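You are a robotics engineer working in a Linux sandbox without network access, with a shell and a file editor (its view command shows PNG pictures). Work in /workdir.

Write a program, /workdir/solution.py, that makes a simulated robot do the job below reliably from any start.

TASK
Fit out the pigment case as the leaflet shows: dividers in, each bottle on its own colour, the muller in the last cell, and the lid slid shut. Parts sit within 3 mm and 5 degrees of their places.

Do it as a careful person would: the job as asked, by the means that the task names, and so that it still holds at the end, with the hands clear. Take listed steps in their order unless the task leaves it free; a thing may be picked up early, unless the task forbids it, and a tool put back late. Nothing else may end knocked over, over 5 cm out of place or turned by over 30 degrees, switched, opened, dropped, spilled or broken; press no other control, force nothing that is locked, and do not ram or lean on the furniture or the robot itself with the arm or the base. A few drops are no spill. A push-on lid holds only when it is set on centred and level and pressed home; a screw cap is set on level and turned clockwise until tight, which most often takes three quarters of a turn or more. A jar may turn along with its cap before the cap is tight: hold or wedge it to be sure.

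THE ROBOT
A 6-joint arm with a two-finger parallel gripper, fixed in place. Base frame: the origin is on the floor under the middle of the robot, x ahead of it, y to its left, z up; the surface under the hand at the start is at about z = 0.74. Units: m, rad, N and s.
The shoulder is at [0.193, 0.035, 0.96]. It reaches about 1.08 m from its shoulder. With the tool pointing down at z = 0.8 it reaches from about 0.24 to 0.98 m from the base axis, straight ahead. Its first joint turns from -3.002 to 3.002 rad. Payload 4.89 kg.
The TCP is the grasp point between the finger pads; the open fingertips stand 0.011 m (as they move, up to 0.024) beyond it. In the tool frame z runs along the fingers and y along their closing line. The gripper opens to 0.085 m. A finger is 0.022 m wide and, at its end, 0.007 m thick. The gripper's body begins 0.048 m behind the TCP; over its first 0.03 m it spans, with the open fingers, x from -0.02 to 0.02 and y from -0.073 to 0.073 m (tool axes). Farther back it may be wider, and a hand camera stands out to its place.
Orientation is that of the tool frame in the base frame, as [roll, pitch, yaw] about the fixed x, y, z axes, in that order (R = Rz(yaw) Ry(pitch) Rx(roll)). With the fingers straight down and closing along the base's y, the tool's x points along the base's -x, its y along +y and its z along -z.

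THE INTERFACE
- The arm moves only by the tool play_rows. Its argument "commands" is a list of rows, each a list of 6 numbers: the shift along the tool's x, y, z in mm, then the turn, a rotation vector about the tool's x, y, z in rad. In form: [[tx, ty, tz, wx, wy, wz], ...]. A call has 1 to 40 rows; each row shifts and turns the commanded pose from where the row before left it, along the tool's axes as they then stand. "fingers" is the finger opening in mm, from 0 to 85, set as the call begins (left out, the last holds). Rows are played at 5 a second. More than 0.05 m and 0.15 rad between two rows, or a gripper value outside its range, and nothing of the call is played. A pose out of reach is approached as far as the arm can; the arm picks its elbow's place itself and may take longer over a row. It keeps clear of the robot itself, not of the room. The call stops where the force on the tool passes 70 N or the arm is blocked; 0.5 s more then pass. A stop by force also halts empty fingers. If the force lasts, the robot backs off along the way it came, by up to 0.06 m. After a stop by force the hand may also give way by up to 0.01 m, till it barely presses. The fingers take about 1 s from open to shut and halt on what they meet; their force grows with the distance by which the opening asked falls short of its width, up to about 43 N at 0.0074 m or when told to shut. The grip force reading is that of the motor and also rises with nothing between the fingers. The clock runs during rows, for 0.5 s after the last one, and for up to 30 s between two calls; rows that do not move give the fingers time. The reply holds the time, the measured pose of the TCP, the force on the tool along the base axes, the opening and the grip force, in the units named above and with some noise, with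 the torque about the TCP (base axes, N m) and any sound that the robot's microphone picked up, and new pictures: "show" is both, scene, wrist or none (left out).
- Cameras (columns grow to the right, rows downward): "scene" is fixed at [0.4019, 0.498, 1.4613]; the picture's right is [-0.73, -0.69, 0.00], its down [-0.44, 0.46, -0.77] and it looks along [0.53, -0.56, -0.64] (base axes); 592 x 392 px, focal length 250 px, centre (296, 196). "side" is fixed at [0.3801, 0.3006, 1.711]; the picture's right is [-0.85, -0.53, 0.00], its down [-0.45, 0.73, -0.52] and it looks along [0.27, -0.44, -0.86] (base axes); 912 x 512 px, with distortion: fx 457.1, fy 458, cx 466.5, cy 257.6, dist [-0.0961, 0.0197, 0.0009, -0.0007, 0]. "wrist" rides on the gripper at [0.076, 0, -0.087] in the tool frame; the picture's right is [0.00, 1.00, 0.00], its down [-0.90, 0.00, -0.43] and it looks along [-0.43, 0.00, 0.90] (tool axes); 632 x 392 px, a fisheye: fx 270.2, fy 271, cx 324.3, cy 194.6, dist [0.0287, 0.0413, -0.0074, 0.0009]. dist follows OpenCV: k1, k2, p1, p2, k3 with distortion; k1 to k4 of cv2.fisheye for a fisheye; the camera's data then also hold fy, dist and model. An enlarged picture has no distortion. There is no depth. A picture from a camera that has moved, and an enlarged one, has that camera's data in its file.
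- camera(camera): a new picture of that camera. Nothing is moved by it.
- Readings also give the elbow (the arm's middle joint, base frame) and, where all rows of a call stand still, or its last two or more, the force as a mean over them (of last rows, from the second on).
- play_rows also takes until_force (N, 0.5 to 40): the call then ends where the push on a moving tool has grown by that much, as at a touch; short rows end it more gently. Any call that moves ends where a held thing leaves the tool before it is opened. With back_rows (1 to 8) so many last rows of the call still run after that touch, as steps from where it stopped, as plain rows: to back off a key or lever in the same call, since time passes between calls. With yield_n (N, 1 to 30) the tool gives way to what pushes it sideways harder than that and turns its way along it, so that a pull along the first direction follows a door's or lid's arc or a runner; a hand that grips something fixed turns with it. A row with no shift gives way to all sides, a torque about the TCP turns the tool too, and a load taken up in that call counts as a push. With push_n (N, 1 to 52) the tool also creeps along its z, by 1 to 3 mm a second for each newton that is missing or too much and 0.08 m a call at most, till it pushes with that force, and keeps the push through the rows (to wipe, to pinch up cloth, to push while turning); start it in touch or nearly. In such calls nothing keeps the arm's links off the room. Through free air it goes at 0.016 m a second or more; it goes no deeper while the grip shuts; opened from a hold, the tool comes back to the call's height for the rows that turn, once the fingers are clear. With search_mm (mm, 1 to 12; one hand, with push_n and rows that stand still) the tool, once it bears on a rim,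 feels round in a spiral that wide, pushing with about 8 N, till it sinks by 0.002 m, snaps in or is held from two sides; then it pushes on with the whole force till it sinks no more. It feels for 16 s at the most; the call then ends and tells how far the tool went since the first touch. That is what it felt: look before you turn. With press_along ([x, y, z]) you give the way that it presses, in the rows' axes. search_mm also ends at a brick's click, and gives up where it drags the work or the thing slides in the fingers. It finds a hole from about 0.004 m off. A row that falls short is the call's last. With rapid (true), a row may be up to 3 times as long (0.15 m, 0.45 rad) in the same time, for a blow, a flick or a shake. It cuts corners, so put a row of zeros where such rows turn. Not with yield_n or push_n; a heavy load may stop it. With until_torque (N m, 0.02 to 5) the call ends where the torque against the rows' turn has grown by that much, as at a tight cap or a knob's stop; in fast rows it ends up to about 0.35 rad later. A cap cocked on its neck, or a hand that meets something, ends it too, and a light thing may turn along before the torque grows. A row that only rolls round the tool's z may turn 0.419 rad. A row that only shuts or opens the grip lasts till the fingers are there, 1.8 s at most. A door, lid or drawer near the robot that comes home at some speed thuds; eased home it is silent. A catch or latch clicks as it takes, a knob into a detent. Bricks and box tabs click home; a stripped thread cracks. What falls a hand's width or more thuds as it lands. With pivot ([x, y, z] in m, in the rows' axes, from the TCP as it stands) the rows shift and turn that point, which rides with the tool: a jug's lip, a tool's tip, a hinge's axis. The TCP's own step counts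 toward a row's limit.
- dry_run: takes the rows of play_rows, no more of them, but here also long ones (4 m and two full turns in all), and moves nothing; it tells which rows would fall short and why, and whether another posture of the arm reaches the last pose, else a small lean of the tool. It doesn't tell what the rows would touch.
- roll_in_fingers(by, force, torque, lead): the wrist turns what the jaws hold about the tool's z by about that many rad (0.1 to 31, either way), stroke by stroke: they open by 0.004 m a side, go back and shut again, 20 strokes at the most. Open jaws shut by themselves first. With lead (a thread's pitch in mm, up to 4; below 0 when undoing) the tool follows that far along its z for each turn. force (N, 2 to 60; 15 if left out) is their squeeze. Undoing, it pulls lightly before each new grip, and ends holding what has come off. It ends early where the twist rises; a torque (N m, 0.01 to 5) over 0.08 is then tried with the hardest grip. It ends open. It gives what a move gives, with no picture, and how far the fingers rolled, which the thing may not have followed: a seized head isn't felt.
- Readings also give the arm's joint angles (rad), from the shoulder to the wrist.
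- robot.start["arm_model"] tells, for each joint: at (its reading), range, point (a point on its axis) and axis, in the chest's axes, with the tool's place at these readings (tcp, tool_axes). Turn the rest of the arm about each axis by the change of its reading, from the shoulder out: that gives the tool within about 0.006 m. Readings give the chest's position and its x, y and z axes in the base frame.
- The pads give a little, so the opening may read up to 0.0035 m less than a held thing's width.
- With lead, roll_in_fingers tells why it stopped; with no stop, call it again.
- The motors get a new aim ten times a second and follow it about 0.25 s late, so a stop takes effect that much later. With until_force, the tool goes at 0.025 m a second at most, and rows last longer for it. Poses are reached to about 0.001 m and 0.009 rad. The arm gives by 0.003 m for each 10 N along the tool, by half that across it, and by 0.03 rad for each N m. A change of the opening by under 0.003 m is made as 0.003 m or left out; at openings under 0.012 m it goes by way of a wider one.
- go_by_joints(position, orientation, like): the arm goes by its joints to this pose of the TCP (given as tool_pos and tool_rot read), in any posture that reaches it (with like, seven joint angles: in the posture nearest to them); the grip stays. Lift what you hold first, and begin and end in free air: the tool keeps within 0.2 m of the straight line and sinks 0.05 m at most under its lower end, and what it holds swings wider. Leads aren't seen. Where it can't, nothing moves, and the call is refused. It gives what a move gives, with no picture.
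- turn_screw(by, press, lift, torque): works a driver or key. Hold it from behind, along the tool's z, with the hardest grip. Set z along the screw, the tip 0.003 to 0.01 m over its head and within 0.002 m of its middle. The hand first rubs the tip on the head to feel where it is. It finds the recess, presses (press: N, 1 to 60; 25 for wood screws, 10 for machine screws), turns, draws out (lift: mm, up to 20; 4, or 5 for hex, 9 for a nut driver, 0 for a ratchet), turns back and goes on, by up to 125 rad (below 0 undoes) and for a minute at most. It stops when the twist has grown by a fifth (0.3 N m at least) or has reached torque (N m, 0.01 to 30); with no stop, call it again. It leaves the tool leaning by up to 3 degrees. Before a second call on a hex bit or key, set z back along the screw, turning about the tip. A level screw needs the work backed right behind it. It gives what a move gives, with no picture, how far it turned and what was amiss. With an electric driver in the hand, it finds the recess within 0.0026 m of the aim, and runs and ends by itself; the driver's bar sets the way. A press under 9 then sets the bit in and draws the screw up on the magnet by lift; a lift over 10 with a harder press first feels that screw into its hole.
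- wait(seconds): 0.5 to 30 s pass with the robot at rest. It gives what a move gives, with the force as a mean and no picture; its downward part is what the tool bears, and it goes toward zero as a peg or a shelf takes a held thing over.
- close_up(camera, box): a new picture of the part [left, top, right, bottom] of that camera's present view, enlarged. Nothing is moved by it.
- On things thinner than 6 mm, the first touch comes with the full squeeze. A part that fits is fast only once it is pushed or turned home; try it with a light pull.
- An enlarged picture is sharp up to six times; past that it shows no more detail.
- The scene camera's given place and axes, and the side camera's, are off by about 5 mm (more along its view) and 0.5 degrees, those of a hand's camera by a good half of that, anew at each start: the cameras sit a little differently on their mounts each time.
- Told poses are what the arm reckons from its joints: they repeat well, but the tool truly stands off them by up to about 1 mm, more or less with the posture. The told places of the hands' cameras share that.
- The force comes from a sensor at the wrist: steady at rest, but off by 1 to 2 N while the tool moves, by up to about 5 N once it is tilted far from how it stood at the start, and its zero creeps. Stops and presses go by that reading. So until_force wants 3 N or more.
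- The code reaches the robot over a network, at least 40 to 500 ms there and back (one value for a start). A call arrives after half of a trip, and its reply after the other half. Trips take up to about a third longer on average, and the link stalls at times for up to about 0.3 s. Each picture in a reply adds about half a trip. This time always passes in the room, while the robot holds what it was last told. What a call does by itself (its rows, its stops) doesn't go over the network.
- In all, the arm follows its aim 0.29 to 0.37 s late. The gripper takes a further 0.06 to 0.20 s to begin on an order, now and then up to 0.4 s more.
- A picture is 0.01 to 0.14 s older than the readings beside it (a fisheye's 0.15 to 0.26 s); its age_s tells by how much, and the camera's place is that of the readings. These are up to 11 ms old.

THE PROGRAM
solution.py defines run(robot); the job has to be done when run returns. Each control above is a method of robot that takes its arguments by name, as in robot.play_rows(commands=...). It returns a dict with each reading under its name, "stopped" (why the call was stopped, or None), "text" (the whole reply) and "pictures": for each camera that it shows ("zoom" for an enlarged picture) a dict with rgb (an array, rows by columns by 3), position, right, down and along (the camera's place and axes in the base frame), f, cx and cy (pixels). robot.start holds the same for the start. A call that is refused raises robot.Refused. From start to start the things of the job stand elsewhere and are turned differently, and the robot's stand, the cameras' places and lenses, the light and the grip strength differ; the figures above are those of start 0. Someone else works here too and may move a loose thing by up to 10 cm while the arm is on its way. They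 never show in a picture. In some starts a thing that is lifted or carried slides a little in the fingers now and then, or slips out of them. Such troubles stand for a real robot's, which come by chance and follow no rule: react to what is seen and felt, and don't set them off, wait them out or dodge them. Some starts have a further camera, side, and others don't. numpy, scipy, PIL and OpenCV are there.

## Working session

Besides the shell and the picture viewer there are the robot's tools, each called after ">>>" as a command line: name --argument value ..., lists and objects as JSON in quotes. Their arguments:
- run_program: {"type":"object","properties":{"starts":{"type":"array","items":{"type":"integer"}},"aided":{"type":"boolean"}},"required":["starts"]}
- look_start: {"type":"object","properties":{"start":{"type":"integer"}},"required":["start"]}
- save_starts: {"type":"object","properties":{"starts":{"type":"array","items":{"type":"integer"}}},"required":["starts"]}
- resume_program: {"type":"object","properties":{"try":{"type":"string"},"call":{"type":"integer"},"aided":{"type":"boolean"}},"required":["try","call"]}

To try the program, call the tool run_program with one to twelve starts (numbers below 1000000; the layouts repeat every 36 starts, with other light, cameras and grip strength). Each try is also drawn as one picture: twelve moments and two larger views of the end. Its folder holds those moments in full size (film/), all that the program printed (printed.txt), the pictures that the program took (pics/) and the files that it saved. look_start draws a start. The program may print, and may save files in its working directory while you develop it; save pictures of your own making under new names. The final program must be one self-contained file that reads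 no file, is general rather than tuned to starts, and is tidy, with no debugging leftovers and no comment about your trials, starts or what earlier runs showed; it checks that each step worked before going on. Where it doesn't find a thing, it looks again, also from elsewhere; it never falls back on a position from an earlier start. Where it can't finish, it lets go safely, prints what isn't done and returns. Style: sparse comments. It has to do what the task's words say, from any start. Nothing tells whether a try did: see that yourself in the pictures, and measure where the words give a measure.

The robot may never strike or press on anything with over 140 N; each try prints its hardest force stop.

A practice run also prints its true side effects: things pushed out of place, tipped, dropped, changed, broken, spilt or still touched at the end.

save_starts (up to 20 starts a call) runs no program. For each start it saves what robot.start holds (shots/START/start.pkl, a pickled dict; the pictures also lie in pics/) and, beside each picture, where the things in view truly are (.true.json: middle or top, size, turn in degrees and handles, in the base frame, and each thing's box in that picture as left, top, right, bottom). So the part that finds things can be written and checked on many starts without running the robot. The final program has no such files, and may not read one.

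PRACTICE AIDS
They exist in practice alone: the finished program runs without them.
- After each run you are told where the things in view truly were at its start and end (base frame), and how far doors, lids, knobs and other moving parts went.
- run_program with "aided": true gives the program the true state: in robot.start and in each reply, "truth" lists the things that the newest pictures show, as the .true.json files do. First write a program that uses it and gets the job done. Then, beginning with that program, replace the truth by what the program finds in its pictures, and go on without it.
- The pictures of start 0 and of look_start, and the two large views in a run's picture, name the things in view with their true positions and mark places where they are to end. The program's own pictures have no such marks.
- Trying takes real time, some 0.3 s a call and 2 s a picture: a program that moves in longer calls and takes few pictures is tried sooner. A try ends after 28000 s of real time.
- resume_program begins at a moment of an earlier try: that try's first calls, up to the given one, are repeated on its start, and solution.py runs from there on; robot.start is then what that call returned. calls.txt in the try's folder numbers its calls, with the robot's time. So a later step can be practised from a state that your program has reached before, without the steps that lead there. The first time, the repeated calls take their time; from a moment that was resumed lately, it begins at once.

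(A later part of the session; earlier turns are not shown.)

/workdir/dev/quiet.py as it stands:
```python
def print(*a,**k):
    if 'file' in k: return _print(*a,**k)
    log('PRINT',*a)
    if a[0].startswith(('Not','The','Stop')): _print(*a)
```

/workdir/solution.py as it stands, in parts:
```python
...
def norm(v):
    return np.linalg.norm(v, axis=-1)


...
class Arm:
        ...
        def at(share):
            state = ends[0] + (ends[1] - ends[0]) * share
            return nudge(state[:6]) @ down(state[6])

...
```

>>> run_program --starts '[159,160,161,162,163,164,165,166,167,168,169,170]'

```text
start 159: the program ran to its end; ended at 988 s after 365 calls; force stops 0; side effects: none; picture: runs/036_start159/film.png
truly, at the start (base frame, m): long divider middle [0.704, -0.12, 0.772], turned -90.0 degrees; short divider middle [0.929, -0.465, 0.772], turned -90.0 degrees; short divider middle [0.879, -0.465, 0.772], turned -90.0 degrees; short divider middle [0.829, -0.465, 0.772], turned -90.0 degrees; ultramarine bottle middle [0.605, 0.114, 0.76], turned 83.0 degrees; malachite bottle middle [0.86, 0.037, 0.778], turned 89.0 degrees; yellow ochre bottle middle [0.819, 0.298, 0.761], turned 4.0 degrees; cinnabar bottle middle [0.786, 0.056, 0.778], turned 123.0 degrees; vine black bottle middle [0.931, 0.244, 0.778], turned -77.0 degrees; chalk white bottle middle [0.725, 0.237, 0.778], turned 71.0 degrees; violet earth bottle middle [0.924, 0.128, 0.778], turned 17.0 degrees; stone muller middle [0.8, 0.179, 0.778], turned -75.0 degrees; sliding lid middle [0.729, -0.41, 0.773], turned -90.0 degrees
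truly, at the end (base frame, m): long divider middle [0.849, -0.119, 0.777], turned 90.0 degrees; short divider middle [0.849, -0.172, 0.777], turned 0.0 degrees; short divider middle [0.849, -0.119, 0.777], turned 180.0 degrees; short divider middle [0.849, -0.066, 0.777], turned 180.0 degrees; ultramarine bottle middle [0.876, -0.039, 0.786], turned 71.0 degrees; malachite bottle middle [0.875, -0.092, 0.786], turned 173.0 degrees; yellow ochre bottle middle [0.876, -0.145, 0.786], turned -102.0 degrees; cinnabar bottle middle [0.875, -0.198, 0.786], turned 86.0 degrees; vine black bottle middle [0.823, -0.039, 0.786], turned -120.0 degrees; chalk white bottle middle [0.822, -0.093, 0.786], turned 68.0 degrees; violet earth bottle middle [0.822, -0.145, 0.786], turned 16.0 degrees; stone muller middle [0.823, -0.198, 0.786], turned -36.0 degrees; sliding lid middle [0.849, -0.123, 0.829], turned -90.0 degrees; pigment case middle [0.849, -0.119, 0.79], turned -90.0 degrees; pigment case leaflet middle [1.069, -0.15, 0.873], turned -90.0 degrees; pigment case work board middle [0.809, -0.15, 0.752], turned -90.0 degrees
vine black: the grip missed
The case is fitted out and shut.

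start 160: the program ran to its end; ended at 747 s after 321 calls; force stops 0; side effects: none; picture: runs/036_start160/film.png
truly, at the start (base frame, m): long divider middle [0.604, -0.22, 0.772], turned -90.0 degrees; short divider middle [0.829, -0.565, 0.772], turned -90.0 degrees; short divider middle [0.779, -0.565, 0.772], turned -90.0 degrees; short divider middle [0.729, -0.565, 0.772], turned -90.0 degrees; ultramarine bottle middle [0.57, -0.061, 0.778], turned 17.0 degrees; malachite bottle middle [0.792, -0.04, 0.778], turned -113.0 degrees; yellow ochre bottle middle [0.576, 0.009, 0.778], turned 97.0 degrees; cinnabar bottle middle [0.604, 0.131, 0.778], turned -117.0 degrees; vine black bottle middle [0.8, 0.127, 0.778], turned -147.0 degrees; chalk white bottle middle [0.641, -0.004, 0.778], turned -13.0 degrees; violet earth bottle middle [0.687, 0.131, 0.778], turned 33.0 degrees; stone muller middle [0.537, -0.165, 0.771], turned -149.0 degrees; sliding lid middle [0.629, -0.51, 0.773], turned -90.0 degrees
truly, at the end (base frame, m): long divider middle [0.75, -0.22, 0.777], turned 90.0 degrees; short divider middle [0.75, -0.273, 0.777], turned -180.0 degrees; short divider middle [0.749, -0.22, 0.777], turned 180.0 degrees; short divider middle [0.75, -0.167, 0.777], turned 180.0 degrees; ultramarine bottle middle [0.775, -0.141, 0.786], turned 88.0 degrees; malachite bottle middle [0.777, -0.193, 0.786], turned -87.0 degrees; yellow ochre bottle middle [0.777, -0.247, 0.786], turned 109.0 degrees; cinnabar bottle middle [0.776, -0.299, 0.786], turned -165.0 degrees; vine black bottle middle [0.723, -0.14, 0.786], turned 167.0 degrees; chalk white bottle middle [0.723, -0.193, 0.786], turned -1.0 degrees; violet earth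 bottle middle [0.724, -0.246, 0.786], turned 38.0 degrees; stone muller middle [0.724, -0.299, 0.786], turned -91.0 degrees; sliding lid middle [0.75, -0.223, 0.829], turned -90.0 degrees; pigment case middle [0.749, -0.22, 0.79], turned -90.0 degrees; pigment case leaflet middle [0.969, -0.25, 0.873], turned -90.0 degrees; pigment case work board middle [0.709, -0.25, 0.752], turned -90.0 degrees
vine black: it is not where it was
The case is fitted out and shut.

start 161: the program ran to its end; ended at 1090 s after 458 calls; force stops 0; side effects: none; picture: runs/036_start161/film.png
truly, at the start (base frame, m): long divider middle [0.604, -0.27, 0.772], turned -90.0 degrees; short divider middle [0.829, -0.615, 0.772], turned -90.0 degrees; short divider middle [0.779, -0.615, 0.772], turned -90.0 degrees; short divider middle [0.729, -0.615, 0.772], turned -90.0 degrees; ultramarine bottle middle [0.538, -0.311, 0.771], turned 79.0 degrees; malachite bottle middle [0.639, -0.036, 0.778], turned -153.0 degrees; yellow ochre bottle middle [0.505, 0.049, 0.76], turned 82.0 degrees; cinnabar bottle middle [0.657, 0.051, 0.778], turned -103.0 degrees; vine black bottle middle [0.821, 0.096, 0.778], turned -132.0 degrees; chalk white bottle middle [0.728, 0.064, 0.778], turned 156.0 degrees; violet earth bottle middle [0.565, -0.107, 0.778], turned -101.0 degrees; stone muller middle [0.82, -0.031, 0.778], turned 129.0 degrees; sliding lid middle [0.629, -0.56, 0.773], turned -90.0 degrees; pigment case middle [0.749, -0.27, 0.79], turned -90.0 degrees
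truly, at the end (base frame, m): long divider middle [0.749, -0.269, 0.777], turned -90.0 degrees; short divider middle [0.749, -0.321, 0.777], turned 0.0 degrees; short divider middle [0.749, -0.269, 0.777], turned -180.0 degrees; short divider middle [0.749, -0.216, 0.777], turned 180.0 degrees; ultramarine bottle middle [0.776, -0.189, 0.786], turned -41.0 degrees; malachite bottle middle [0.776, -0.242, 0.786], turned -139.0 degrees; yellow ochre bottle middle [0.776, -0.296, 0.786], turned -140.0 degrees; cinnabar bottle middle [0.776, -0.348, 0.786], turned -142.0 degrees; vine black bottle middle [0.723, -0.19, 0.786], turned -167.0 degrees; chalk white bottle middle [0.723, -0.243, 0.786], turned 158.0 degrees; violet earth bottle middle [0.723, -0.296, 0.786], turned -69.0 degrees; stone muller middle [0.724, -0.348, 0.786], turned -168.0 degrees; sliding lid middle [0.75, -0.273, 0.829], turned -90.0 degrees; pigment case middle [0.749, -0.269, 0.79], turned -90.0 degrees; pigment case leaflet middle [0.969, -0.3, 0.873], turned -90.0 degrees; pigment case work board middle [0.709, -0.3, 0.752], turned -90.0 degrees
long divider: stopped in row 6: the held thing left the tool; the commanded pose is now the measured one
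cinnabar: the grip missed
The case is fitted out and shut.

start 162: the program ran to its end; ended at 942 s after 398 calls; force stops 0; side effects: none; picture: runs/036_start162/film.png
truly, at the start (base frame, m): long divider middle [0.604, -0.22, 0.772], turned -90.0 degrees; short divider middle [0.829, -0.565, 0.772], turned -90.0 degrees; short divider middle [0.779, -0.565, 0.772], turned -90.0 degrees; short divider middle [0.729, -0.565, 0.772], turned -90.0 degrees; ultramarine bottle middle [0.509, -0.029, 0.761], turned 105.0 degrees; malachite bottle middle [0.575, 0.207, 0.76], turned 175.0 degrees; yellow ochre bottle middle [0.766, 0.11, 0.778], turned 38.0 degrees; cinnabar bottle middle [0.639, -0.069, 0.778], turned -84.0 degrees; vine black bottle middle [0.908, 0.133, 0.761], turned 97.0 degrees; chalk white bottle middle [0.599, 0.054, 0.778], turned 39.0 degrees; violet earth bottle middle [0.841, 0.029, 0.778], turned -123.0 degrees; stone muller middle [0.719, 0.035, 0.778], turned -90.0 degrees; sliding lid middle [0.629, -0.51, 0.773], turned -90.0 degrees; pigment case work board middle [0.709, -0.25, 0.752], turned -90.0 degrees; pigment case middle [0.749, -0.22, 0.79], turned -90.0 degrees
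truly, at the end (base frame, m): long divider middle [0.749, -0.219, 0.777], turned 90.0 degrees; short divider middle [0.749, -0.272, 0.777], turned -180.0 degrees; short divider middle [0.749, -0.219, 0.777], turned -180.0 degrees; short divider middle [0.75, -0.166, 0.777], turned -180.0 degrees; ultramarine bottle middle [0.776, -0.14, 0.786], turned -56.0 degrees; malachite bottle middle [0.776, -0.192, 0.786], turned 65.0 degrees; yellow ochre bottle middle [0.777, -0.245, 0.786], turned 45.0 degrees; cinnabar bottle middle [0.776, -0.298, 0.786], turned -109.0 degrees; vine black bottle middle [0.723, -0.14, 0.786], turned 4.0 degrees; chalk white bottle middle [0.723, -0.193, 0.786], turned 52.0 degrees; violet earth bottle middle [0.722, -0.245, 0.786], turned -115.0 degrees; stone muller middle [0.724, -0.298, 0.786], turned -39.0 degrees; sliding lid middle [0.749, -0.223, 0.829], turned -90.0 degrees; pigment case middle [0.749, -0.219, 0.79], turned -90.0 degrees; pigment case leaflet middle [0.969, -0.25, 0.873], turned -90.0 degrees; pigment case work board middle [0.709, -0.25, 0.752], turned -90.0 degrees
The case is fitted out and shut.

start 163: the program ran to its end; ended at 1312 s after 471 calls; force stops 0; side effects: none; picture: runs/036_start163/film.png
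truly, at the start (base frame, m): long divider middle [0.554, -0.22, 0.772], turned -90.0 degrees; short divider middle [0.779, -0.565, 0.772], turned -90.0 degrees; short divider middle [0.729, -0.565, 0.772], turned -90.0 degrees; short divider middle [0.679, -0.565, 0.772], turned -90.0 degrees; ultramarine bottle middle [0.452, -0.147, 0.76], turned 78.0 degrees; malachite bottle middle [0.58, 0.043, 0.778], turned -132.0 degrees; yellow ochre bottle middle [0.738, 0.088, 0.778], turned 116.0 degrees; cinnabar bottle middle [0.463, -0.012, 0.761], turned 88.0 degrees; vine black bottle middle [0.775, 0.171, 0.772], turned 25.0 degrees; chalk white bottle middle [0.675, -0.055, 0.778], turned -54.0 degrees; violet earth bottle middle [0.614, 0.204, 0.761], turned 174.0 degrees; stone muller middle [0.779, -0.022, 0.778], turned -106.0 degrees; sliding lid middle [0.579, -0.51, 0.773], turned -90.0 degrees; pigment case work board middle [0.659, -0.25, 0.752], turned -90.0 degrees; pigment case middle [0.699, -0.22, 0.79], turned -90.0 degrees
truly, at the end (base frame, m): long divider middle [0.7, -0.22, 0.777], turned 90.0 degrees; short divider middle [0.7, -0.273, 0.777], turned 180.0 degrees; short divider middle [0.7, -0.22, 0.777], turned 180.0 degrees; short divider middle [0.7, -0.167, 0.777], turned 180.0 degrees; ultramarine bottle middle [0.726, -0.14, 0.786], turned 94.0 degrees; malachite bottle middle [0.726, -0.193, 0.786], turned -117.0 degrees; yellow ochre bottle middle [0.726, -0.246, 0.786], turned 118.0 degrees; cinnabar bottle middle [0.726, -0.3, 0.786], turned -126.0 degrees; vine black bottle middle [0.673, -0.141, 0.786], turned 55.0 degrees; chalk white bottle middle [0.674, -0.194, 0.786], turned 5.0 degrees; violet earth bottle middle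 [0.672, -0.247, 0.786], turned -35.0 degrees; stone muller middle [0.673, -0.3, 0.786], turned -41.0 degrees; sliding lid middle [0.7, -0.224, 0.829], turned -90.0 degrees; pigment case middle [0.7, -0.22, 0.79], turned -90.0 degrees; pigment case leaflet middle [0.919, -0.25, 0.873], turned -90.0 degrees; pigment case work board middle [0.659, -0.25, 0.752], turned -90.0 degrees
short divider: stopped in row 12: the held thing left the tool; the commanded pose is now the measured one
short divider: the grip missed
short divider: stopped in row 6: the held thing left the tool; the commanded pose is now the measured one
The case is fitted out and shut.

start 164: the program ran to its end; ended at 991 s after 401 calls; force stops 0; side effects: none; picture: runs/036_start164/film.png
truly, at the start (base frame, m): long divider middle [0.704, -0.17, 0.772], turned -90.0 degrees; short divider middle [0.929, -0.515, 0.772], turned -90.0 degrees; short divider middle [0.879, -0.515, 0.772], turned -90.0 degrees; short divider middle [0.829, -0.515, 0.772], turned -90.0 degrees; ultramarine bottle middle [0.66, 0.182, 0.778], turned 160.0 degrees; malachite bottle middle [0.739, 0.075, 0.778], turned 105.0 degrees; yellow ochre bottle middle [0.833, 0.165, 0.778], turned 30.0 degrees; cinnabar bottle middle [0.639, 0.046, 0.772], turned -146.0 degrees; vine black bottle middle [0.85, -0.009, 0.778], turned 102.0 degrees; chalk white bottle middle [0.859, 0.065, 0.778], turned 30.0 degrees; violet earth bottle middle [0.98, 0.099, 0.771], turned 6.0 degrees; stone muller middle [0.74, 0.004, 0.778], turned -4.0 degrees; sliding lid middle [0.729, -0.46, 0.773], turned -90.0 degrees
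truly, at the end (base frame, m): long divider middle [0.849, -0.169, 0.777], turned 90.0 degrees; short divider middle [0.85, -0.222, 0.777], turned 180.0 degrees; short divider middle [0.849, -0.169, 0.777], turned 180.0 degrees; short divider middle [0.849, -0.116, 0.777], turned 180.0 degrees; ultramarine bottle middle [0.877, -0.089, 0.786], turned -161.0 degrees; malachite bottle middle [0.876, -0.142, 0.786], turned 114.0 degrees; yellow ochre bottle middle [0.876, -0.196, 0.786], turned 22.0 degrees; cinnabar bottle middle [0.876, -0.249, 0.786], turned 2.0 degrees; vine black bottle middle [0.823, -0.09, 0.786], turned 11.0 degrees; chalk white bottle middle [0.822, -0.143, 0.786], turned -142.0 degrees; violet earth bottle middle [0.822, -0.196, 0.786], turned -144.0 degrees; stone muller middle [0.823, -0.249, 0.786], turned -128.0 degrees; sliding lid middle [0.849, -0.173, 0.829], turned -90.0 degrees; pigment case middle [0.849, -0.169, 0.79], turned -90.0 degrees; pigment case leaflet middle [1.069, -0.2, 0.873], turned -90.0 degrees; pigment case work board middle [0.809, -0.2, 0.752], turned -90.0 degrees
short divider: stopped in row 8: the held thing left the tool; the commanded pose is now the measured one
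chalk white: stopped in row 6: the held thing left the tool; the commanded pose is now the measured one
muller: stopped in row 5: the held thing left the tool; the commanded pose is now the measured one
The case is fitted out and shut.

start 165: the program ran to its end; ended at 795 s after 332 calls; force stops 0; side effects: none; picture: runs/036_start165/film.png
truly, at the start (base frame, m): long divider middle [0.704, -0.12, 0.772], turned -90.0 degrees; short divider middle [0.929, -0.465, 0.772], turned -90.0 degrees; short divider middle [0.879, -0.465, 0.772], turned -90.0 degrees; short divider middle [0.829, -0.465, 0.772], turned -90.0 degrees; ultramarine bottle middle [0.88, 0.127, 0.778], turned -76.0 degrees; malachite bottle middle [0.639, -0.024, 0.772], turned 87.0 degrees; yellow ochre bottle middle [0.748, 0.217, 0.778], turned 26.0 degrees; cinnabar bottle middle [0.749, 0.137, 0.778], turned -177.0 degrees; vine black bottle middle [0.666, 0.125, 0.778], turned 110.0 degrees; chalk white bottle middle [0.923, 0.204, 0.778], turned -26.0 degrees; violet earth bottle middle [0.714, 0.051, 0.778], turned -106.0 degrees; stone muller middle [0.839, 0.208, 0.778], turned -93.0 degrees; sliding lid middle [0.729, -0.41, 0.773], turned -90.0 degrees
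truly, at the end (base frame, m): long divider middle [0.85, -0.119, 0.777], turned 90.0 degrees; short divider middle [0.849, -0.172, 0.777], turned 0.0 degrees; short divider middle [0.85, -0.12, 0.777], turned -180.0 degrees; short divider middle [0.849, -0.066, 0.777], turned -180.0 degrees; ultramarine bottle middle [0.876, -0.04, 0.786], turned -31.0 degrees; malachite bottle middle [0.876, -0.094, 0.786], turned 102.0 degrees; yellow ochre bottle middle [0.876, -0.146, 0.786], turned 22.0 degrees; cinnabar bottle middle [0.877, -0.199, 0.786], turned 145.0 degrees; vine black bottle middle [0.823, -0.04, 0.786], turned 64.0 degrees; chalk white bottle middle [0.824, -0.093, 0.786], turned -27.0 degrees; violet earth bottle middle [0.822, -0.146, 0.786], turned -94.0 degrees; stone muller middle [0.824, -0.199, 0.786], turned -53.0 degrees; sliding lid middle [0.85, -0.123, 0.829], turned -90.0 degrees; pigment case middle [0.849, -0.12, 0.79], turned -90.0 degrees; pigment case leaflet middle [1.069, -0.15, 0.873], turned -90.0 degrees; pigment case work board middle [0.809, -0.15, 0.752], turned -90.0 degrees
The case is fitted out and shut.

start 166: the program ran to its end; ended at 970 s after 406 calls; force stops 0; side effects: none; picture: runs/036_start166/film.png
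truly, at the start (base frame, m): long divider middle [0.704, -0.17, 0.772], turned -90.0 degrees; short divider middle [0.929, -0.515, 0.772], turned -90.0 degrees; short divider middle [0.879, -0.515, 0.772], turned -90.0 degrees; short divider middle [0.829, -0.515, 0.772], turned -90.0 degrees; ultramarine bottle middle [0.698, 0.082, 0.778], turned 93.0 degrees; malachite bottle middle [0.945, 0.178, 0.778], turned 112.0 degrees; yellow ochre bottle middle [0.784, -0.007, 0.778], turned 117.0 degrees; cinnabar bottle middle [0.749, -0.223, 0.778], turned 81.0 degrees; vine black bottle middle [0.68, 0.182, 0.778], turned 135.0 degrees; chalk white bottle middle [0.71, -0.019, 0.778], turned -8.0 degrees; violet earth bottle middle [0.898, 0.075, 0.778], turned -126.0 degrees; stone muller middle [0.774, 0.198, 0.778], turned 138.0 degrees; sliding lid middle [0.729, -0.46, 0.773], turned -90.0 degrees
truly, at the end (base frame, m): long divider middle [0.849, -0.169, 0.777], turned 90.0 degrees; short divider middle [0.849, -0.223, 0.777], turned 0.0 degrees; short divider middle [0.849, -0.169, 0.777], turned 180.0 degrees; short divider middle [0.849, -0.116, 0.777], turned 180.0 degrees; ultramarine bottle middle [0.876, -0.089, 0.786], turned 137.0 degrees; malachite bottle middle [0.876, -0.143, 0.786], turned 116.0 degrees; yellow ochre bottle middle [0.876, -0.196, 0.786], turned 155.0 degrees; cinnabar bottle middle [0.875, -0.249, 0.786], turned 64.0 degrees; vine black bottle middle [0.824, -0.09, 0.786], turned 86.0 degrees; chalk white bottle middle [0.823, -0.142, 0.786], turned -3.0 degrees; violet earth bottle middle [0.823, -0.197, 0.786], turned -119.0 degrees; stone muller middle [0.823, -0.249, 0.786], turned -179.0 degrees; sliding lid middle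 [0.85, -0.173, 0.829], turned -90.0 degrees; pigment case middle [0.849, -0.169, 0.79], turned -90.0 degrees; pigment case leaflet middle [1.069, -0.2, 0.873], turned -90.0 degrees; pigment case work board middle [0.809, -0.2, 0.752], turned -90.0 degrees
short divider: stopped in row 6: the held thing left the tool; the commanded pose is now the measured one
The case is fitted out and shut.

start 167: the program ran to its end; ended at 778 s after 343 calls; force stops 0; side effects: none; picture: runs/036_start167/film.png
truly, at the start (base frame, m): long divider middle [0.441, 0.342, 0.772], turned -45.0 degrees; short divider middle [0.844, 0.257, 0.772], turned -45.0 degrees; short divider middle [0.809, 0.222, 0.772], turned -45.0 degrees; short divider middle [0.774, 0.187, 0.772], turned -45.0 degrees; ultramarine bottle middle [0.471, 0.624, 0.778], turned -165.0 degrees; malachite bottle middle [0.415, 0.571, 0.778], turned 179.0 degrees; yellow ochre bottle middle [0.41, 0.684, 0.778], turned 14.0 degrees; cinnabar bottle middle [0.188, 0.5, 0.771], turned -160.0 degrees; vine black bottle middle [0.28, 0.683, 0.778], turned 130.0 degrees; chalk white bottle middle [0.26, 0.593, 0.778], turned 134.0 degrees; violet earth bottle middle [0.313, 0.346, 0.761], turned -49.0 degrees; stone muller middle [0.333, 0.477, 0.778], turned 139.0 degrees; sliding lid middle [0.664, 0.155, 0.773], turned -45.0 degrees; pigment case middle [0.544, 0.445, 0.79], turned -45.0 degrees; pigment case work board middle [0.537, 0.395, 0.752], turned -45.0 degrees
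truly, at the end (base frame, m): long divider middle [0.544, 0.445, 0.777], turned 135.0 degrees; short divider middle [0.582, 0.408, 0.777], turned -135.0 degrees; short divider middle [0.544, 0.445, 0.777], turned -135.0 degrees; short divider middle [0.506, 0.483, 0.777], turned -135.0 degrees; ultramarine bottle middle [0.507, 0.52, 0.786], turned -107.0 degrees; malachite bottle middle [0.545, 0.483, 0.786], turned 177.0 degrees; yellow ochre bottle middle [0.581, 0.445, 0.786], turned 12.0 degrees; cinnabar bottle middle [0.618, 0.408, 0.786], turned -38.0 degrees; vine black bottle middle [0.469, 0.483, 0.786], turned 66.0 degrees; chalk white bottle middle [0.506, 0.446, 0.786], turned 113.0 degrees; violet earth bottle middle [0.544, 0.408, 0.786], turned 90.0 degrees; stone muller middle [0.581, 0.37, 0.786], turned 177.0 degrees; sliding lid middle [0.547, 0.443, 0.829], turned -45.0 degrees; pigment case middle [0.544, 0.445, 0.79], turned -45.0 degrees; pigment case leaflet middle [0.72, 0.579, 0.873], turned -45.0 degrees; pigment case work board middle [0.537, 0.395, 0.752], turned -45.0 degrees
The case is fitted out and shut.

start 168: the program ran to its end; ended at 911 s after 397 calls; force stops 0; side effects: none; picture: runs/036_start168/film.png
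truly, at the start (base frame, m): long divider middle [0.654, -0.22, 0.772], turned -90.0 degrees; short divider middle [0.879, -0.565, 0.772], turned -90.0 degrees; short divider middle [0.829, -0.565, 0.772], turned -90.0 degrees; short divider middle [0.779, -0.565, 0.772], turned -90.0 degrees; ultramarine bottle middle [0.588, 0.107, 0.771], turned -95.0 degrees; malachite bottle middle [0.71, 0.069, 0.778], turned 0.0 degrees; yellow ochre bottle middle [0.795, 0.126, 0.778], turned 115.0 degrees; cinnabar bottle middle [0.765, -0.004, 0.778], turned -2.0 degrees; vine black bottle middle [0.931, 0.147, 0.771], turned -146.0 degrees; chalk white bottle middle [0.656, -0.01, 0.778], turned 70.0 degrees; violet earth bottle middle [0.971, 0.042, 0.76], turned -83.0 degrees; stone muller middle [0.855, -0.046, 0.778], turned 179.0 degrees; sliding lid middle [0.679, -0.51, 0.773], turned -90.0 degrees
truly, at the end (base frame, m): long divider middle [0.799, -0.221, 0.777], turned 90.0 degrees; short divider middle [0.799, -0.274, 0.777], turned -180.0 degrees; short divider middle [0.799, -0.22, 0.777], turned 180.0 degrees; short divider middle [0.799, -0.168, 0.777], turned 0.0 degrees; ultramarine bottle middle [0.826, -0.141, 0.786], turned 130.0 degrees; malachite bottle middle [0.826, -0.194, 0.786], turned 8.0 degrees; yellow ochre bottle middle [0.826, -0.247, 0.786], turned 118.0 degrees; cinnabar bottle middle [0.826, -0.3, 0.786], turned -32.0 degrees; vine black bottle middle [0.772, -0.14, 0.786], turned -13.0 degrees; chalk white bottle middle [0.773, -0.194, 0.786], turned 93.0 degrees; violet earth bottle middle [0.773, -0.247, 0.786], turned -118.0 degrees; stone muller middle [0.774, -0.3, 0.786], turned -142.0 degrees; sliding lid middle [0.799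, -0.224, 0.829], turned -90.0 degrees; pigment case middle [0.799, -0.22, 0.79], turned -90.0 degrees; pigment case leaflet middle [1.019, -0.25, 0.873], turned -90.0 degrees; pigment case work board middle [0.759, -0.25, 0.752], turned -90.0 degrees
chalk white: it is not where it was
The case is fitted out and shut.

start 169: the program ran to its end; ended at 993 s after 429 calls; force stops 0; side effects: none; picture: runs/036_start169/film.png
truly, at the start (base frame, m): long divider middle [0.704, -0.12, 0.772], turned -90.0 degrees; short divider middle [0.929, -0.465, 0.772], turned -90.0 degrees; short divider middle [0.879, -0.465, 0.772], turned -90.0 degrees; short divider middle [0.829, -0.465, 0.772], turned -90.0 degrees; ultramarine bottle middle [0.602, 0.212, 0.76], turned 71.0 degrees; malachite bottle middle [0.888, 0.121, 0.778], turned -119.0 degrees; yellow ochre bottle middle [0.81, 0.189, 0.778], turned 27.0 degrees; cinnabar bottle middle [0.637, 0.098, 0.771], turned -86.0 degrees; vine black bottle middle [0.744, 0.054, 0.778], turned -100.0 degrees; chalk white bottle middle [0.73, 0.168, 0.778], turned 109.0 degrees; violet earth bottle middle [1.014, 0.145, 0.76], turned 112.0 degrees; stone muller middle [0.956, 0.237, 0.778], turned 61.0 degrees; sliding lid middle [0.729, -0.41, 0.773], turned -90.0 degrees; pigment case middle [0.849, -0.12, 0.79], turned -90.0 degrees; pigment case work board middle [0.809, -0.15, 0.752], turned -90.0 degrees
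truly, at the end (base frame, m): long divider middle [0.85, -0.12, 0.777], turned 90.0 degrees; short divider middle [0.849, -0.173, 0.777], turned 180.0 degrees; short divider middle [0.85, -0.12, 0.777], turned 180.0 degrees; short divider middle [0.85, -0.066, 0.777], turned 180.0 degrees; ultramarine bottle middle [0.877, -0.041, 0.786], turned -102.0 degrees; malachite bottle middle [0.876, -0.093, 0.786], turned -112.0 degrees; yellow ochre bottle middle [0.876, -0.147, 0.786], turned 6.0 degrees; cinnabar bottle middle [0.877, -0.2, 0.786], turned 51.0 degrees; vine black bottle middle [0.824, -0.04, 0.786], turned -144.0 degrees; chalk white bottle middle [0.824, -0.093, 0.786], turned 114.0 degrees; violet earth bottle middle [0.822, -0.146, 0.786], turned -120.0 degrees; stone muller middle [0.824, -0.198, 0.786], turned -87.0 degrees; sliding lid middle [0.849, -0.123, 0.829], turned -90.0 degrees; pigment case middle [0.85, -0.12, 0.79], turned -90.0 degrees; pigment case leaflet middle [1.069, -0.15, 0.873], turned -90.0 degrees; pigment case work board middle [0.809, -0.15, 0.752], turned -90.0 degrees
yellow ochre: stopped in row 8: the held thing left the tool; the commanded pose is now the measured one
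The case is fitted out and shut.

start 170: the program ran to its end; ended at 1229 s after 490 calls; force stops 0; side effects: none; picture: runs/036_start170/film.png
truly, at the start (base frame, m): long divider middle [0.704, -0.12, 0.772], turned -90.0 degrees; short divider middle [0.929, -0.465, 0.772], turned -90.0 degrees; short divider middle [0.879, -0.465, 0.772], turned -90.0 degrees; short divider middle [0.829, -0.465, 0.772], turned -90.0 degrees; ultramarine bottle middle [0.609, -0.085, 0.761], turned 94.0 degrees; malachite bottle middle [0.662, 0.107, 0.778], turned 13.0 degrees; yellow ochre bottle middle [0.877, 0.132, 0.778], turned 85.0 degrees; cinnabar bottle middle [0.807, 0.136, 0.778], turned -60.0 degrees; vine black bottle middle [0.855, 0.248, 0.778], turned -50.0 degrees; chalk white bottle middle [0.61, 0.216, 0.761], turned 91.0 degrees; violet earth bottle middle [0.724, 0.032, 0.778], turned 98.0 degrees; stone muller middle [0.877, 0.063, 0.778], turned -176.0 degrees; sliding lid middle [0.729, -0.41, 0.773], turned -90.0 degrees
truly, at the end (base frame, m): long divider middle [0.85, -0.119, 0.777], turned 90.0 degrees; short divider middle [0.851, -0.172, 0.777], turned 0.0 degrees; short divider middle [0.849, -0.119, 0.777], turned -179.0 degrees; short divider middle [0.85, -0.067, 0.777], turned -180.0 degrees; ultramarine bottle middle [0.876, -0.04, 0.786], turned 137.0 degrees; malachite bottle middle [0.876, -0.092, 0.786], turned 16.0 degrees; yellow ochre bottle middle [0.876, -0.145, 0.786], turned 81.0 degrees; cinnabar bottle middle [0.876, -0.199, 0.786], turned -103.0 degrees; vine black bottle middle [0.824, -0.041, 0.786], turned -96.0 degrees; chalk white bottle middle [0.824, -0.093, 0.786], turned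 18.0 degrees; violet earth bottle middle [0.823, -0.146, 0.786], turned 36.0 degrees; stone muller middle [0.824, -0.199, 0.786], turned -140.0 degrees; sliding lid middle [0.85, -0.123, 0.829], turned -90.0 degrees; pigment case middle [0.85, -0.12, 0.79], turned -90.0 degrees; pigment case leaflet middle [1.069, -0.121, 0.873], turned -90.0 degrees; pigment case work board middle [0.809, -0.15, 0.752], turned -90.0 degrees
short divider: stopped in row 11: the held thing left the tool; the commanded pose is now the measured one
short divider: stopped in row 6: the held thing left the tool; the commanded pose is now the measured one
violet earth: stopped in row 6: the held thing left the tool; the commanded pose is now the measured one
The case is fitted out and shut.
```

```bash
cd /workdir && md5sum solution.py && cat src/*.py | md5sum && ls runs/036_start170 runs/036_start170/film | head -40; head -5 runs/036_start170/calls.txt | cut -c1-250; for d in runs/036_*; do echo "== $d"; cat $d/printed.txt | cut -c1-90; done
```

```text
62de8856fbae65f3515cfb70a523fa5d  solution.py
62de8856fbae65f3515cfb70a523fa5d  -
runs/036_start170:
calls.txt
film
film.png
pics
printed.txt
solution.py

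runs/036_start170/film:
00_0s.png
01_45s.png
02_86s.png
03_121s.png
04_188s.png
05_271s.png
06_433s.png
07_610s.png
08_800s.png
09_941s.png
10_1101s.png
11_1229s.png
1 4.4 s play_rows
2 4.5 s camera
3 9.8 s play_rows
4 10.0 s close_up
5 12.6 s play_rows
== runs/036_start159
vine black: the grip missed
The case is fitted out and shut.
== runs/036_start160
vine black: it is not where it was
The case is fitted out and shut.
== runs/036_start161
long divider: stopped in row 6: the held thing left the tool; the commanded pose is now th
cinnabar: the grip missed
The case is fitted out and shut.
== runs/036_start162
The case is fitted out and shut.
== runs/036_start163
short divider: stopped in row 12: the held thing left the tool; the commanded pose is now 
short divider: the grip missed
short divider: stopped in row 6: the held thing left the tool; the commanded pose is now t
The case is fitted out and shut.
== runs/036_start164
short divider: stopped in row 8: the held thing left the tool; the commanded pose is now t
chalk white: stopped in row 6: the held thing left the tool; the commanded pose is now the
muller: stopped in row 5: the held thing left the tool; the commanded pose is now the meas
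The case is fitted out and shut.
== runs/036_start165
The case is fitted out and shut.
== runs/036_start166
short divider: stopped in row 6: the held thing left the tool; the commanded pose is now t
The case is fitted out and shut.
== runs/036_start167
The case is fitted out and shut.
== runs/036_start168
chalk white: it is not where it was
The case is fitted out and shut.
== runs/036_start169
yellow ochre: stopped in row 8: the held thing left the tool; the commanded pose is now th
The case is fitted out and shut.
== runs/036_start170
short divider: stopped in row 11: the held thing left the tool; the commanded pose is now 
short divider: stopped in row 6: the held thing left the tool; the commanded pose is now t
violet earth: stopped in row 6: the held thing left the tool; the commanded pose is now th
The case is fitted out and shut.
```

View /workdir/runs/036_start170/film.png

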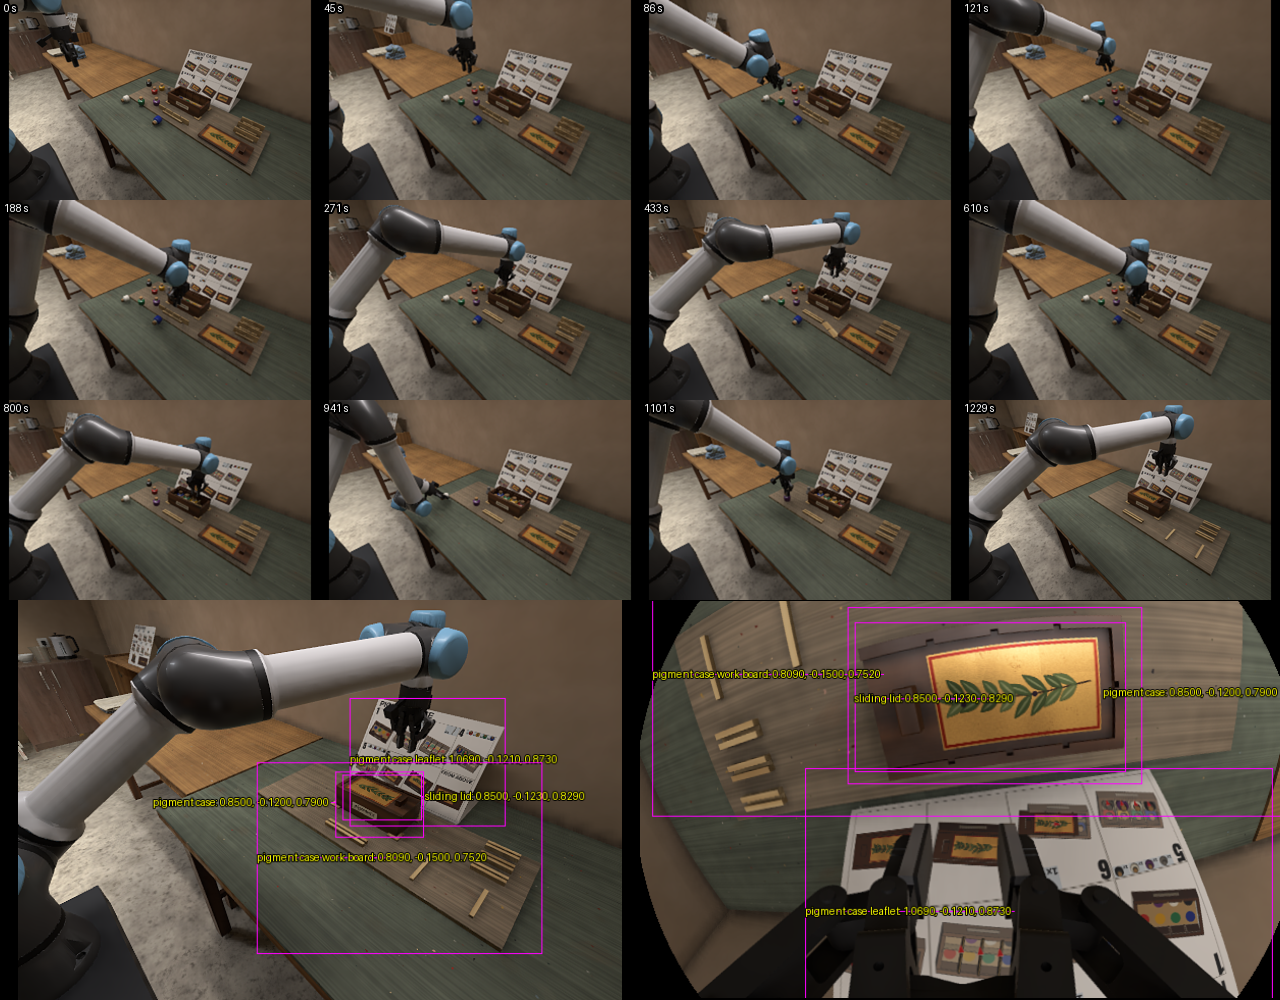

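```bash
cd /workdir && cat > dev/end036.py <<'EOF'
import numpy as np, cv2
a,b=[cv2.imread(f'runs/036_start170/film/{n}.png',0) for n in('00_0s','11_1229s')]
h,w=a.shape; s=w/302
x0,x1,y0,y1=[int(v*s) for v in (212,246,62,96)]
m=cv2.matchTemplate(b,a[y0:y1,x0:x1],cv2.TM_CCOEFF_NORMED); _,q,_,at=cv2.minMaxLoc(m)
print('leaflet corner shift px',at[0]-x0,at[1]-y0,'match',round(q,2),a.shape)
# long, 3 short, 8 cells, lid, case (mm), case turn
E={159:("849 -119 849 -172 849 -119 849 -66 876 -39 875 -92 876 -145 875 -198 823 -39 822 -93 822 -145 823 -198 849 -123 849 -119",-90),
160:("750 -220 750 -273 749 -220 750 -167 775 -141 777 -193 777 -247 776 -299 723 -140 723 -193 724 -246 724 -299 750 -223 749 -220",-90),
161:("749 -269 749 -321 749 -269 749 -216 776 -189 776 -242 776 -296 776 -348 723 -190 723 -243 723 -296 724 -348 750 -273 749 -269",-90),
162:("749 -219 749 -272 749 -219 750 -166 776 -140 776 -192 777 -245 776 -298 723 -140 723 -193 722 -245 724 -298 749 -223 749 -219",-90),
163:("700 -220 700 -273 700 -220 700 -167 726 -140 726 -193 726 -246 726 -300 673 -141 674 -194 672 -247 673 -300 700 -224 700 -220",-90),
164:("849 -169 850 -222 849 -169 849 -116 877 -89 876 -142 876 -196 876 -249 823 -90 822 -143 822 -196 823 -249 849 -173 849 -169",-90),
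165:("850 -119 849 -172 850 -120 849 -66 876 -40 876 -94 876 -146 877 -199 823 -40 824 -93 822 -146 824 -199 850 -123 849 -120",-90),
166:("849 -169 849 -223 849 -169 849 -116 876 -89 876 -143 876 -196 875 -249 824 -90 823 -142 823 -197 823 -249 850 -173 849 -169",-90),
167:("544 445 582 408 544 445 506 483 507 520 545 483 581 445 618 408 469 483 506 446 544 408 581 370 547 443 544 445",-45),
168:("799 -221 799 -274 799 -220 799 -168 826 -141 826 -194 826 -247 826 -300 772 -140 773 -194 773 -247 774 -300 799 -224 799 -220",-90),
169:("850 -120 849 -173 850 -120 850 -66 877 -41 876 -93 876 -147 877 -200 824 -40 824 -93 822 -146 824 -198 849 -123 850 -120",-90),
170:("850 -119 851 -172 849 -119 850 -67 876 -40 876 -92 876 -145 876 -199 824 -41 824 -93 823 -146 824 -199 850 -123 850 -120",-90)}
want=np.array([(0,0),(53,0),(0,0),(-53,0)]+[(x,y) for y in(26.5,-26.5) for x in(-79.5,-26.5,26.5,79.5)]+[(3,0)])
for k,(t,d) in E.items():
    p=np.array(t.split(),float).reshape(-1,2); c,s_=np.cos(np.radians(d)),np.sin(np.radians(d))
    e=np.linalg.norm((p[:-1]-p[-1])@np.array([[c,-s_],[s_,c]])-want,axis=1)
    print(k,'worst mm',e.max().round(1))
EOF
python3 dev/end036.py; grep -n "#" solution.py | cut -c1-140; grep -n "^import\|^from\|print(" solution.py; echo; for d in runs/030_*; do echo "$d $(grep -c 'left the tool' $d/printed.txt) $(tail -1 $d/printed.txt | cut -c1-70)"; done; for d in runs/*; do [ -f $d/log.txt ] || echo -n "$(basename $d) "; done
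```

```text
leaflet corner shift px 0 0 match 0.99 (400, 640)
159 worst mm 1.0
160 worst mm 1.6
161 worst mm 1.6
162 worst mm 1.6
163 worst mm 1.6
164 worst mm 1.6
165 worst mm 1.6
166 worst mm 1.6
167 worst mm 1.1
168 worst mm 1.6
169 worst mm 1.6
170 worst mm 1.6
26:# The kit, in the case's frame.
980:# Logarithms of red and of blue over green, in white light.
1272:        # One long edge often fits while the roll about it is wrong.
1362:    # Set down a little askew, it still settles on its foot.
1365:    # Lying across the arm's direction it can be swung upright.
6:import heapq
7:import itertools
8:from contextlib import suppress
9:from functools import lru_cache
10:from operator import itemgetter
11:from typing import NamedTuple
13:import cv2
14:import numpy as np
15:from scipy.optimize import least_squares
16:from scipy.spatial import cKDTree
17:from scipy.spatial.transform import Rotation
1864:                print(f"{part.name}: {trouble}")
1909:        print(f"Stopped: {trouble}.")
1911:    print("Not done: " + ", ".join(undone) if undone else "The case is fitted out and shut.")

runs/030_start135 0 The case is fitted out and shut.
runs/030_start136 0 The case is fitted out and shut.
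runs/030_start137 2 The case is fitted out and shut.
runs/030_start138 0 Not done: ultramarine, malachite, yellow ochre, cinnabar, vine black, 
runs/030_start139 1 The case is fitted out and shut.
runs/030_start140 0 The case is fitted out and shut.
runs/030_start141 0 The case is fitted out and shut.
runs/030_start142 2 The case is fitted out and shut.
runs/030_start143 2 The case is fitted out and shut.
runs/030_start144 1 The case is fitted out and shut.
runs/030_start145 0 The case is fitted out and shut.
runs/030_start146 2 The case is fitted out and shut.
002_start1 004_start2 005_start2 006_start2 007_start2 008_start4 008_start8 017_start25 030_start135 030_start136 030_start137 030_start138 030_start139 030_start140 030_start141 030_start142 030_start143 030_start144 030_start145 030_start146 036_start159 036_start160 036_start161 036_start162 036_start163 036_start164 036_start165 036_start166 036_start167 036_start168 036_start169 036_start170 
```

```bash
cd /workdir && for d in runs/*; do case $d in runs/030_*|runs/036_*) continue;; esac; grep -q truth $d/solution.py 2>/dev/null || echo "$d lines=$(wc -l < $d/solution.py) calls=$(wc -l < $d/calls.txt) :: $(tail -1 $d/printed.txt | cut -c1-80)"; done; cat runs/036_*/printed.txt | sed 's/^[a-z ]*: //; s/stopped in row [0-9]*: //' | cut -c1-35 | sort | uniq -c; grep -l "left the tool" runs/036_*/printed.txt | wc -l; cmp solution.py runs/036_start170/solution.py && echo same
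```

```text
runs/002_start1 lines= calls= :: 
runs/004_start2 lines=61 calls=8 :: case1 {'position': array([ 0.8763, -0.2695,  1.0665]), 'right': array([ 0.0128, 
runs/005_start2 lines=104 calls=16 :: Refused: -29 is not a number from 0 to 392
runs/007_start2 lines=125 calls=89 :: move [ 0.62 -0.45  1.1 ] err [-0.3 -0.2 -0.3] [-5.  2.  1.] False [0.3, 0.8, -0.
runs/017_start25 lines= calls= :: 
     12 The case is fitted out and shut.
      2 it is not where it was
      3 the grip missed
     11 the held thing left the tool; the c
6
samebash: runs/002_start1/solution.py: No such file or directory
bash: runs/002_start1/calls.txt: No such file or directory
tail: cannot open 'runs/002_start1/printed.txt' for reading: No such file or directory
bash: runs/017_start25/solution.py: No such file or directory
bash: runs/017_start25/calls.txt: No such file or directory
tail: cannot open 'runs/017_start25/printed.txt' for reading: No such file or directory
```

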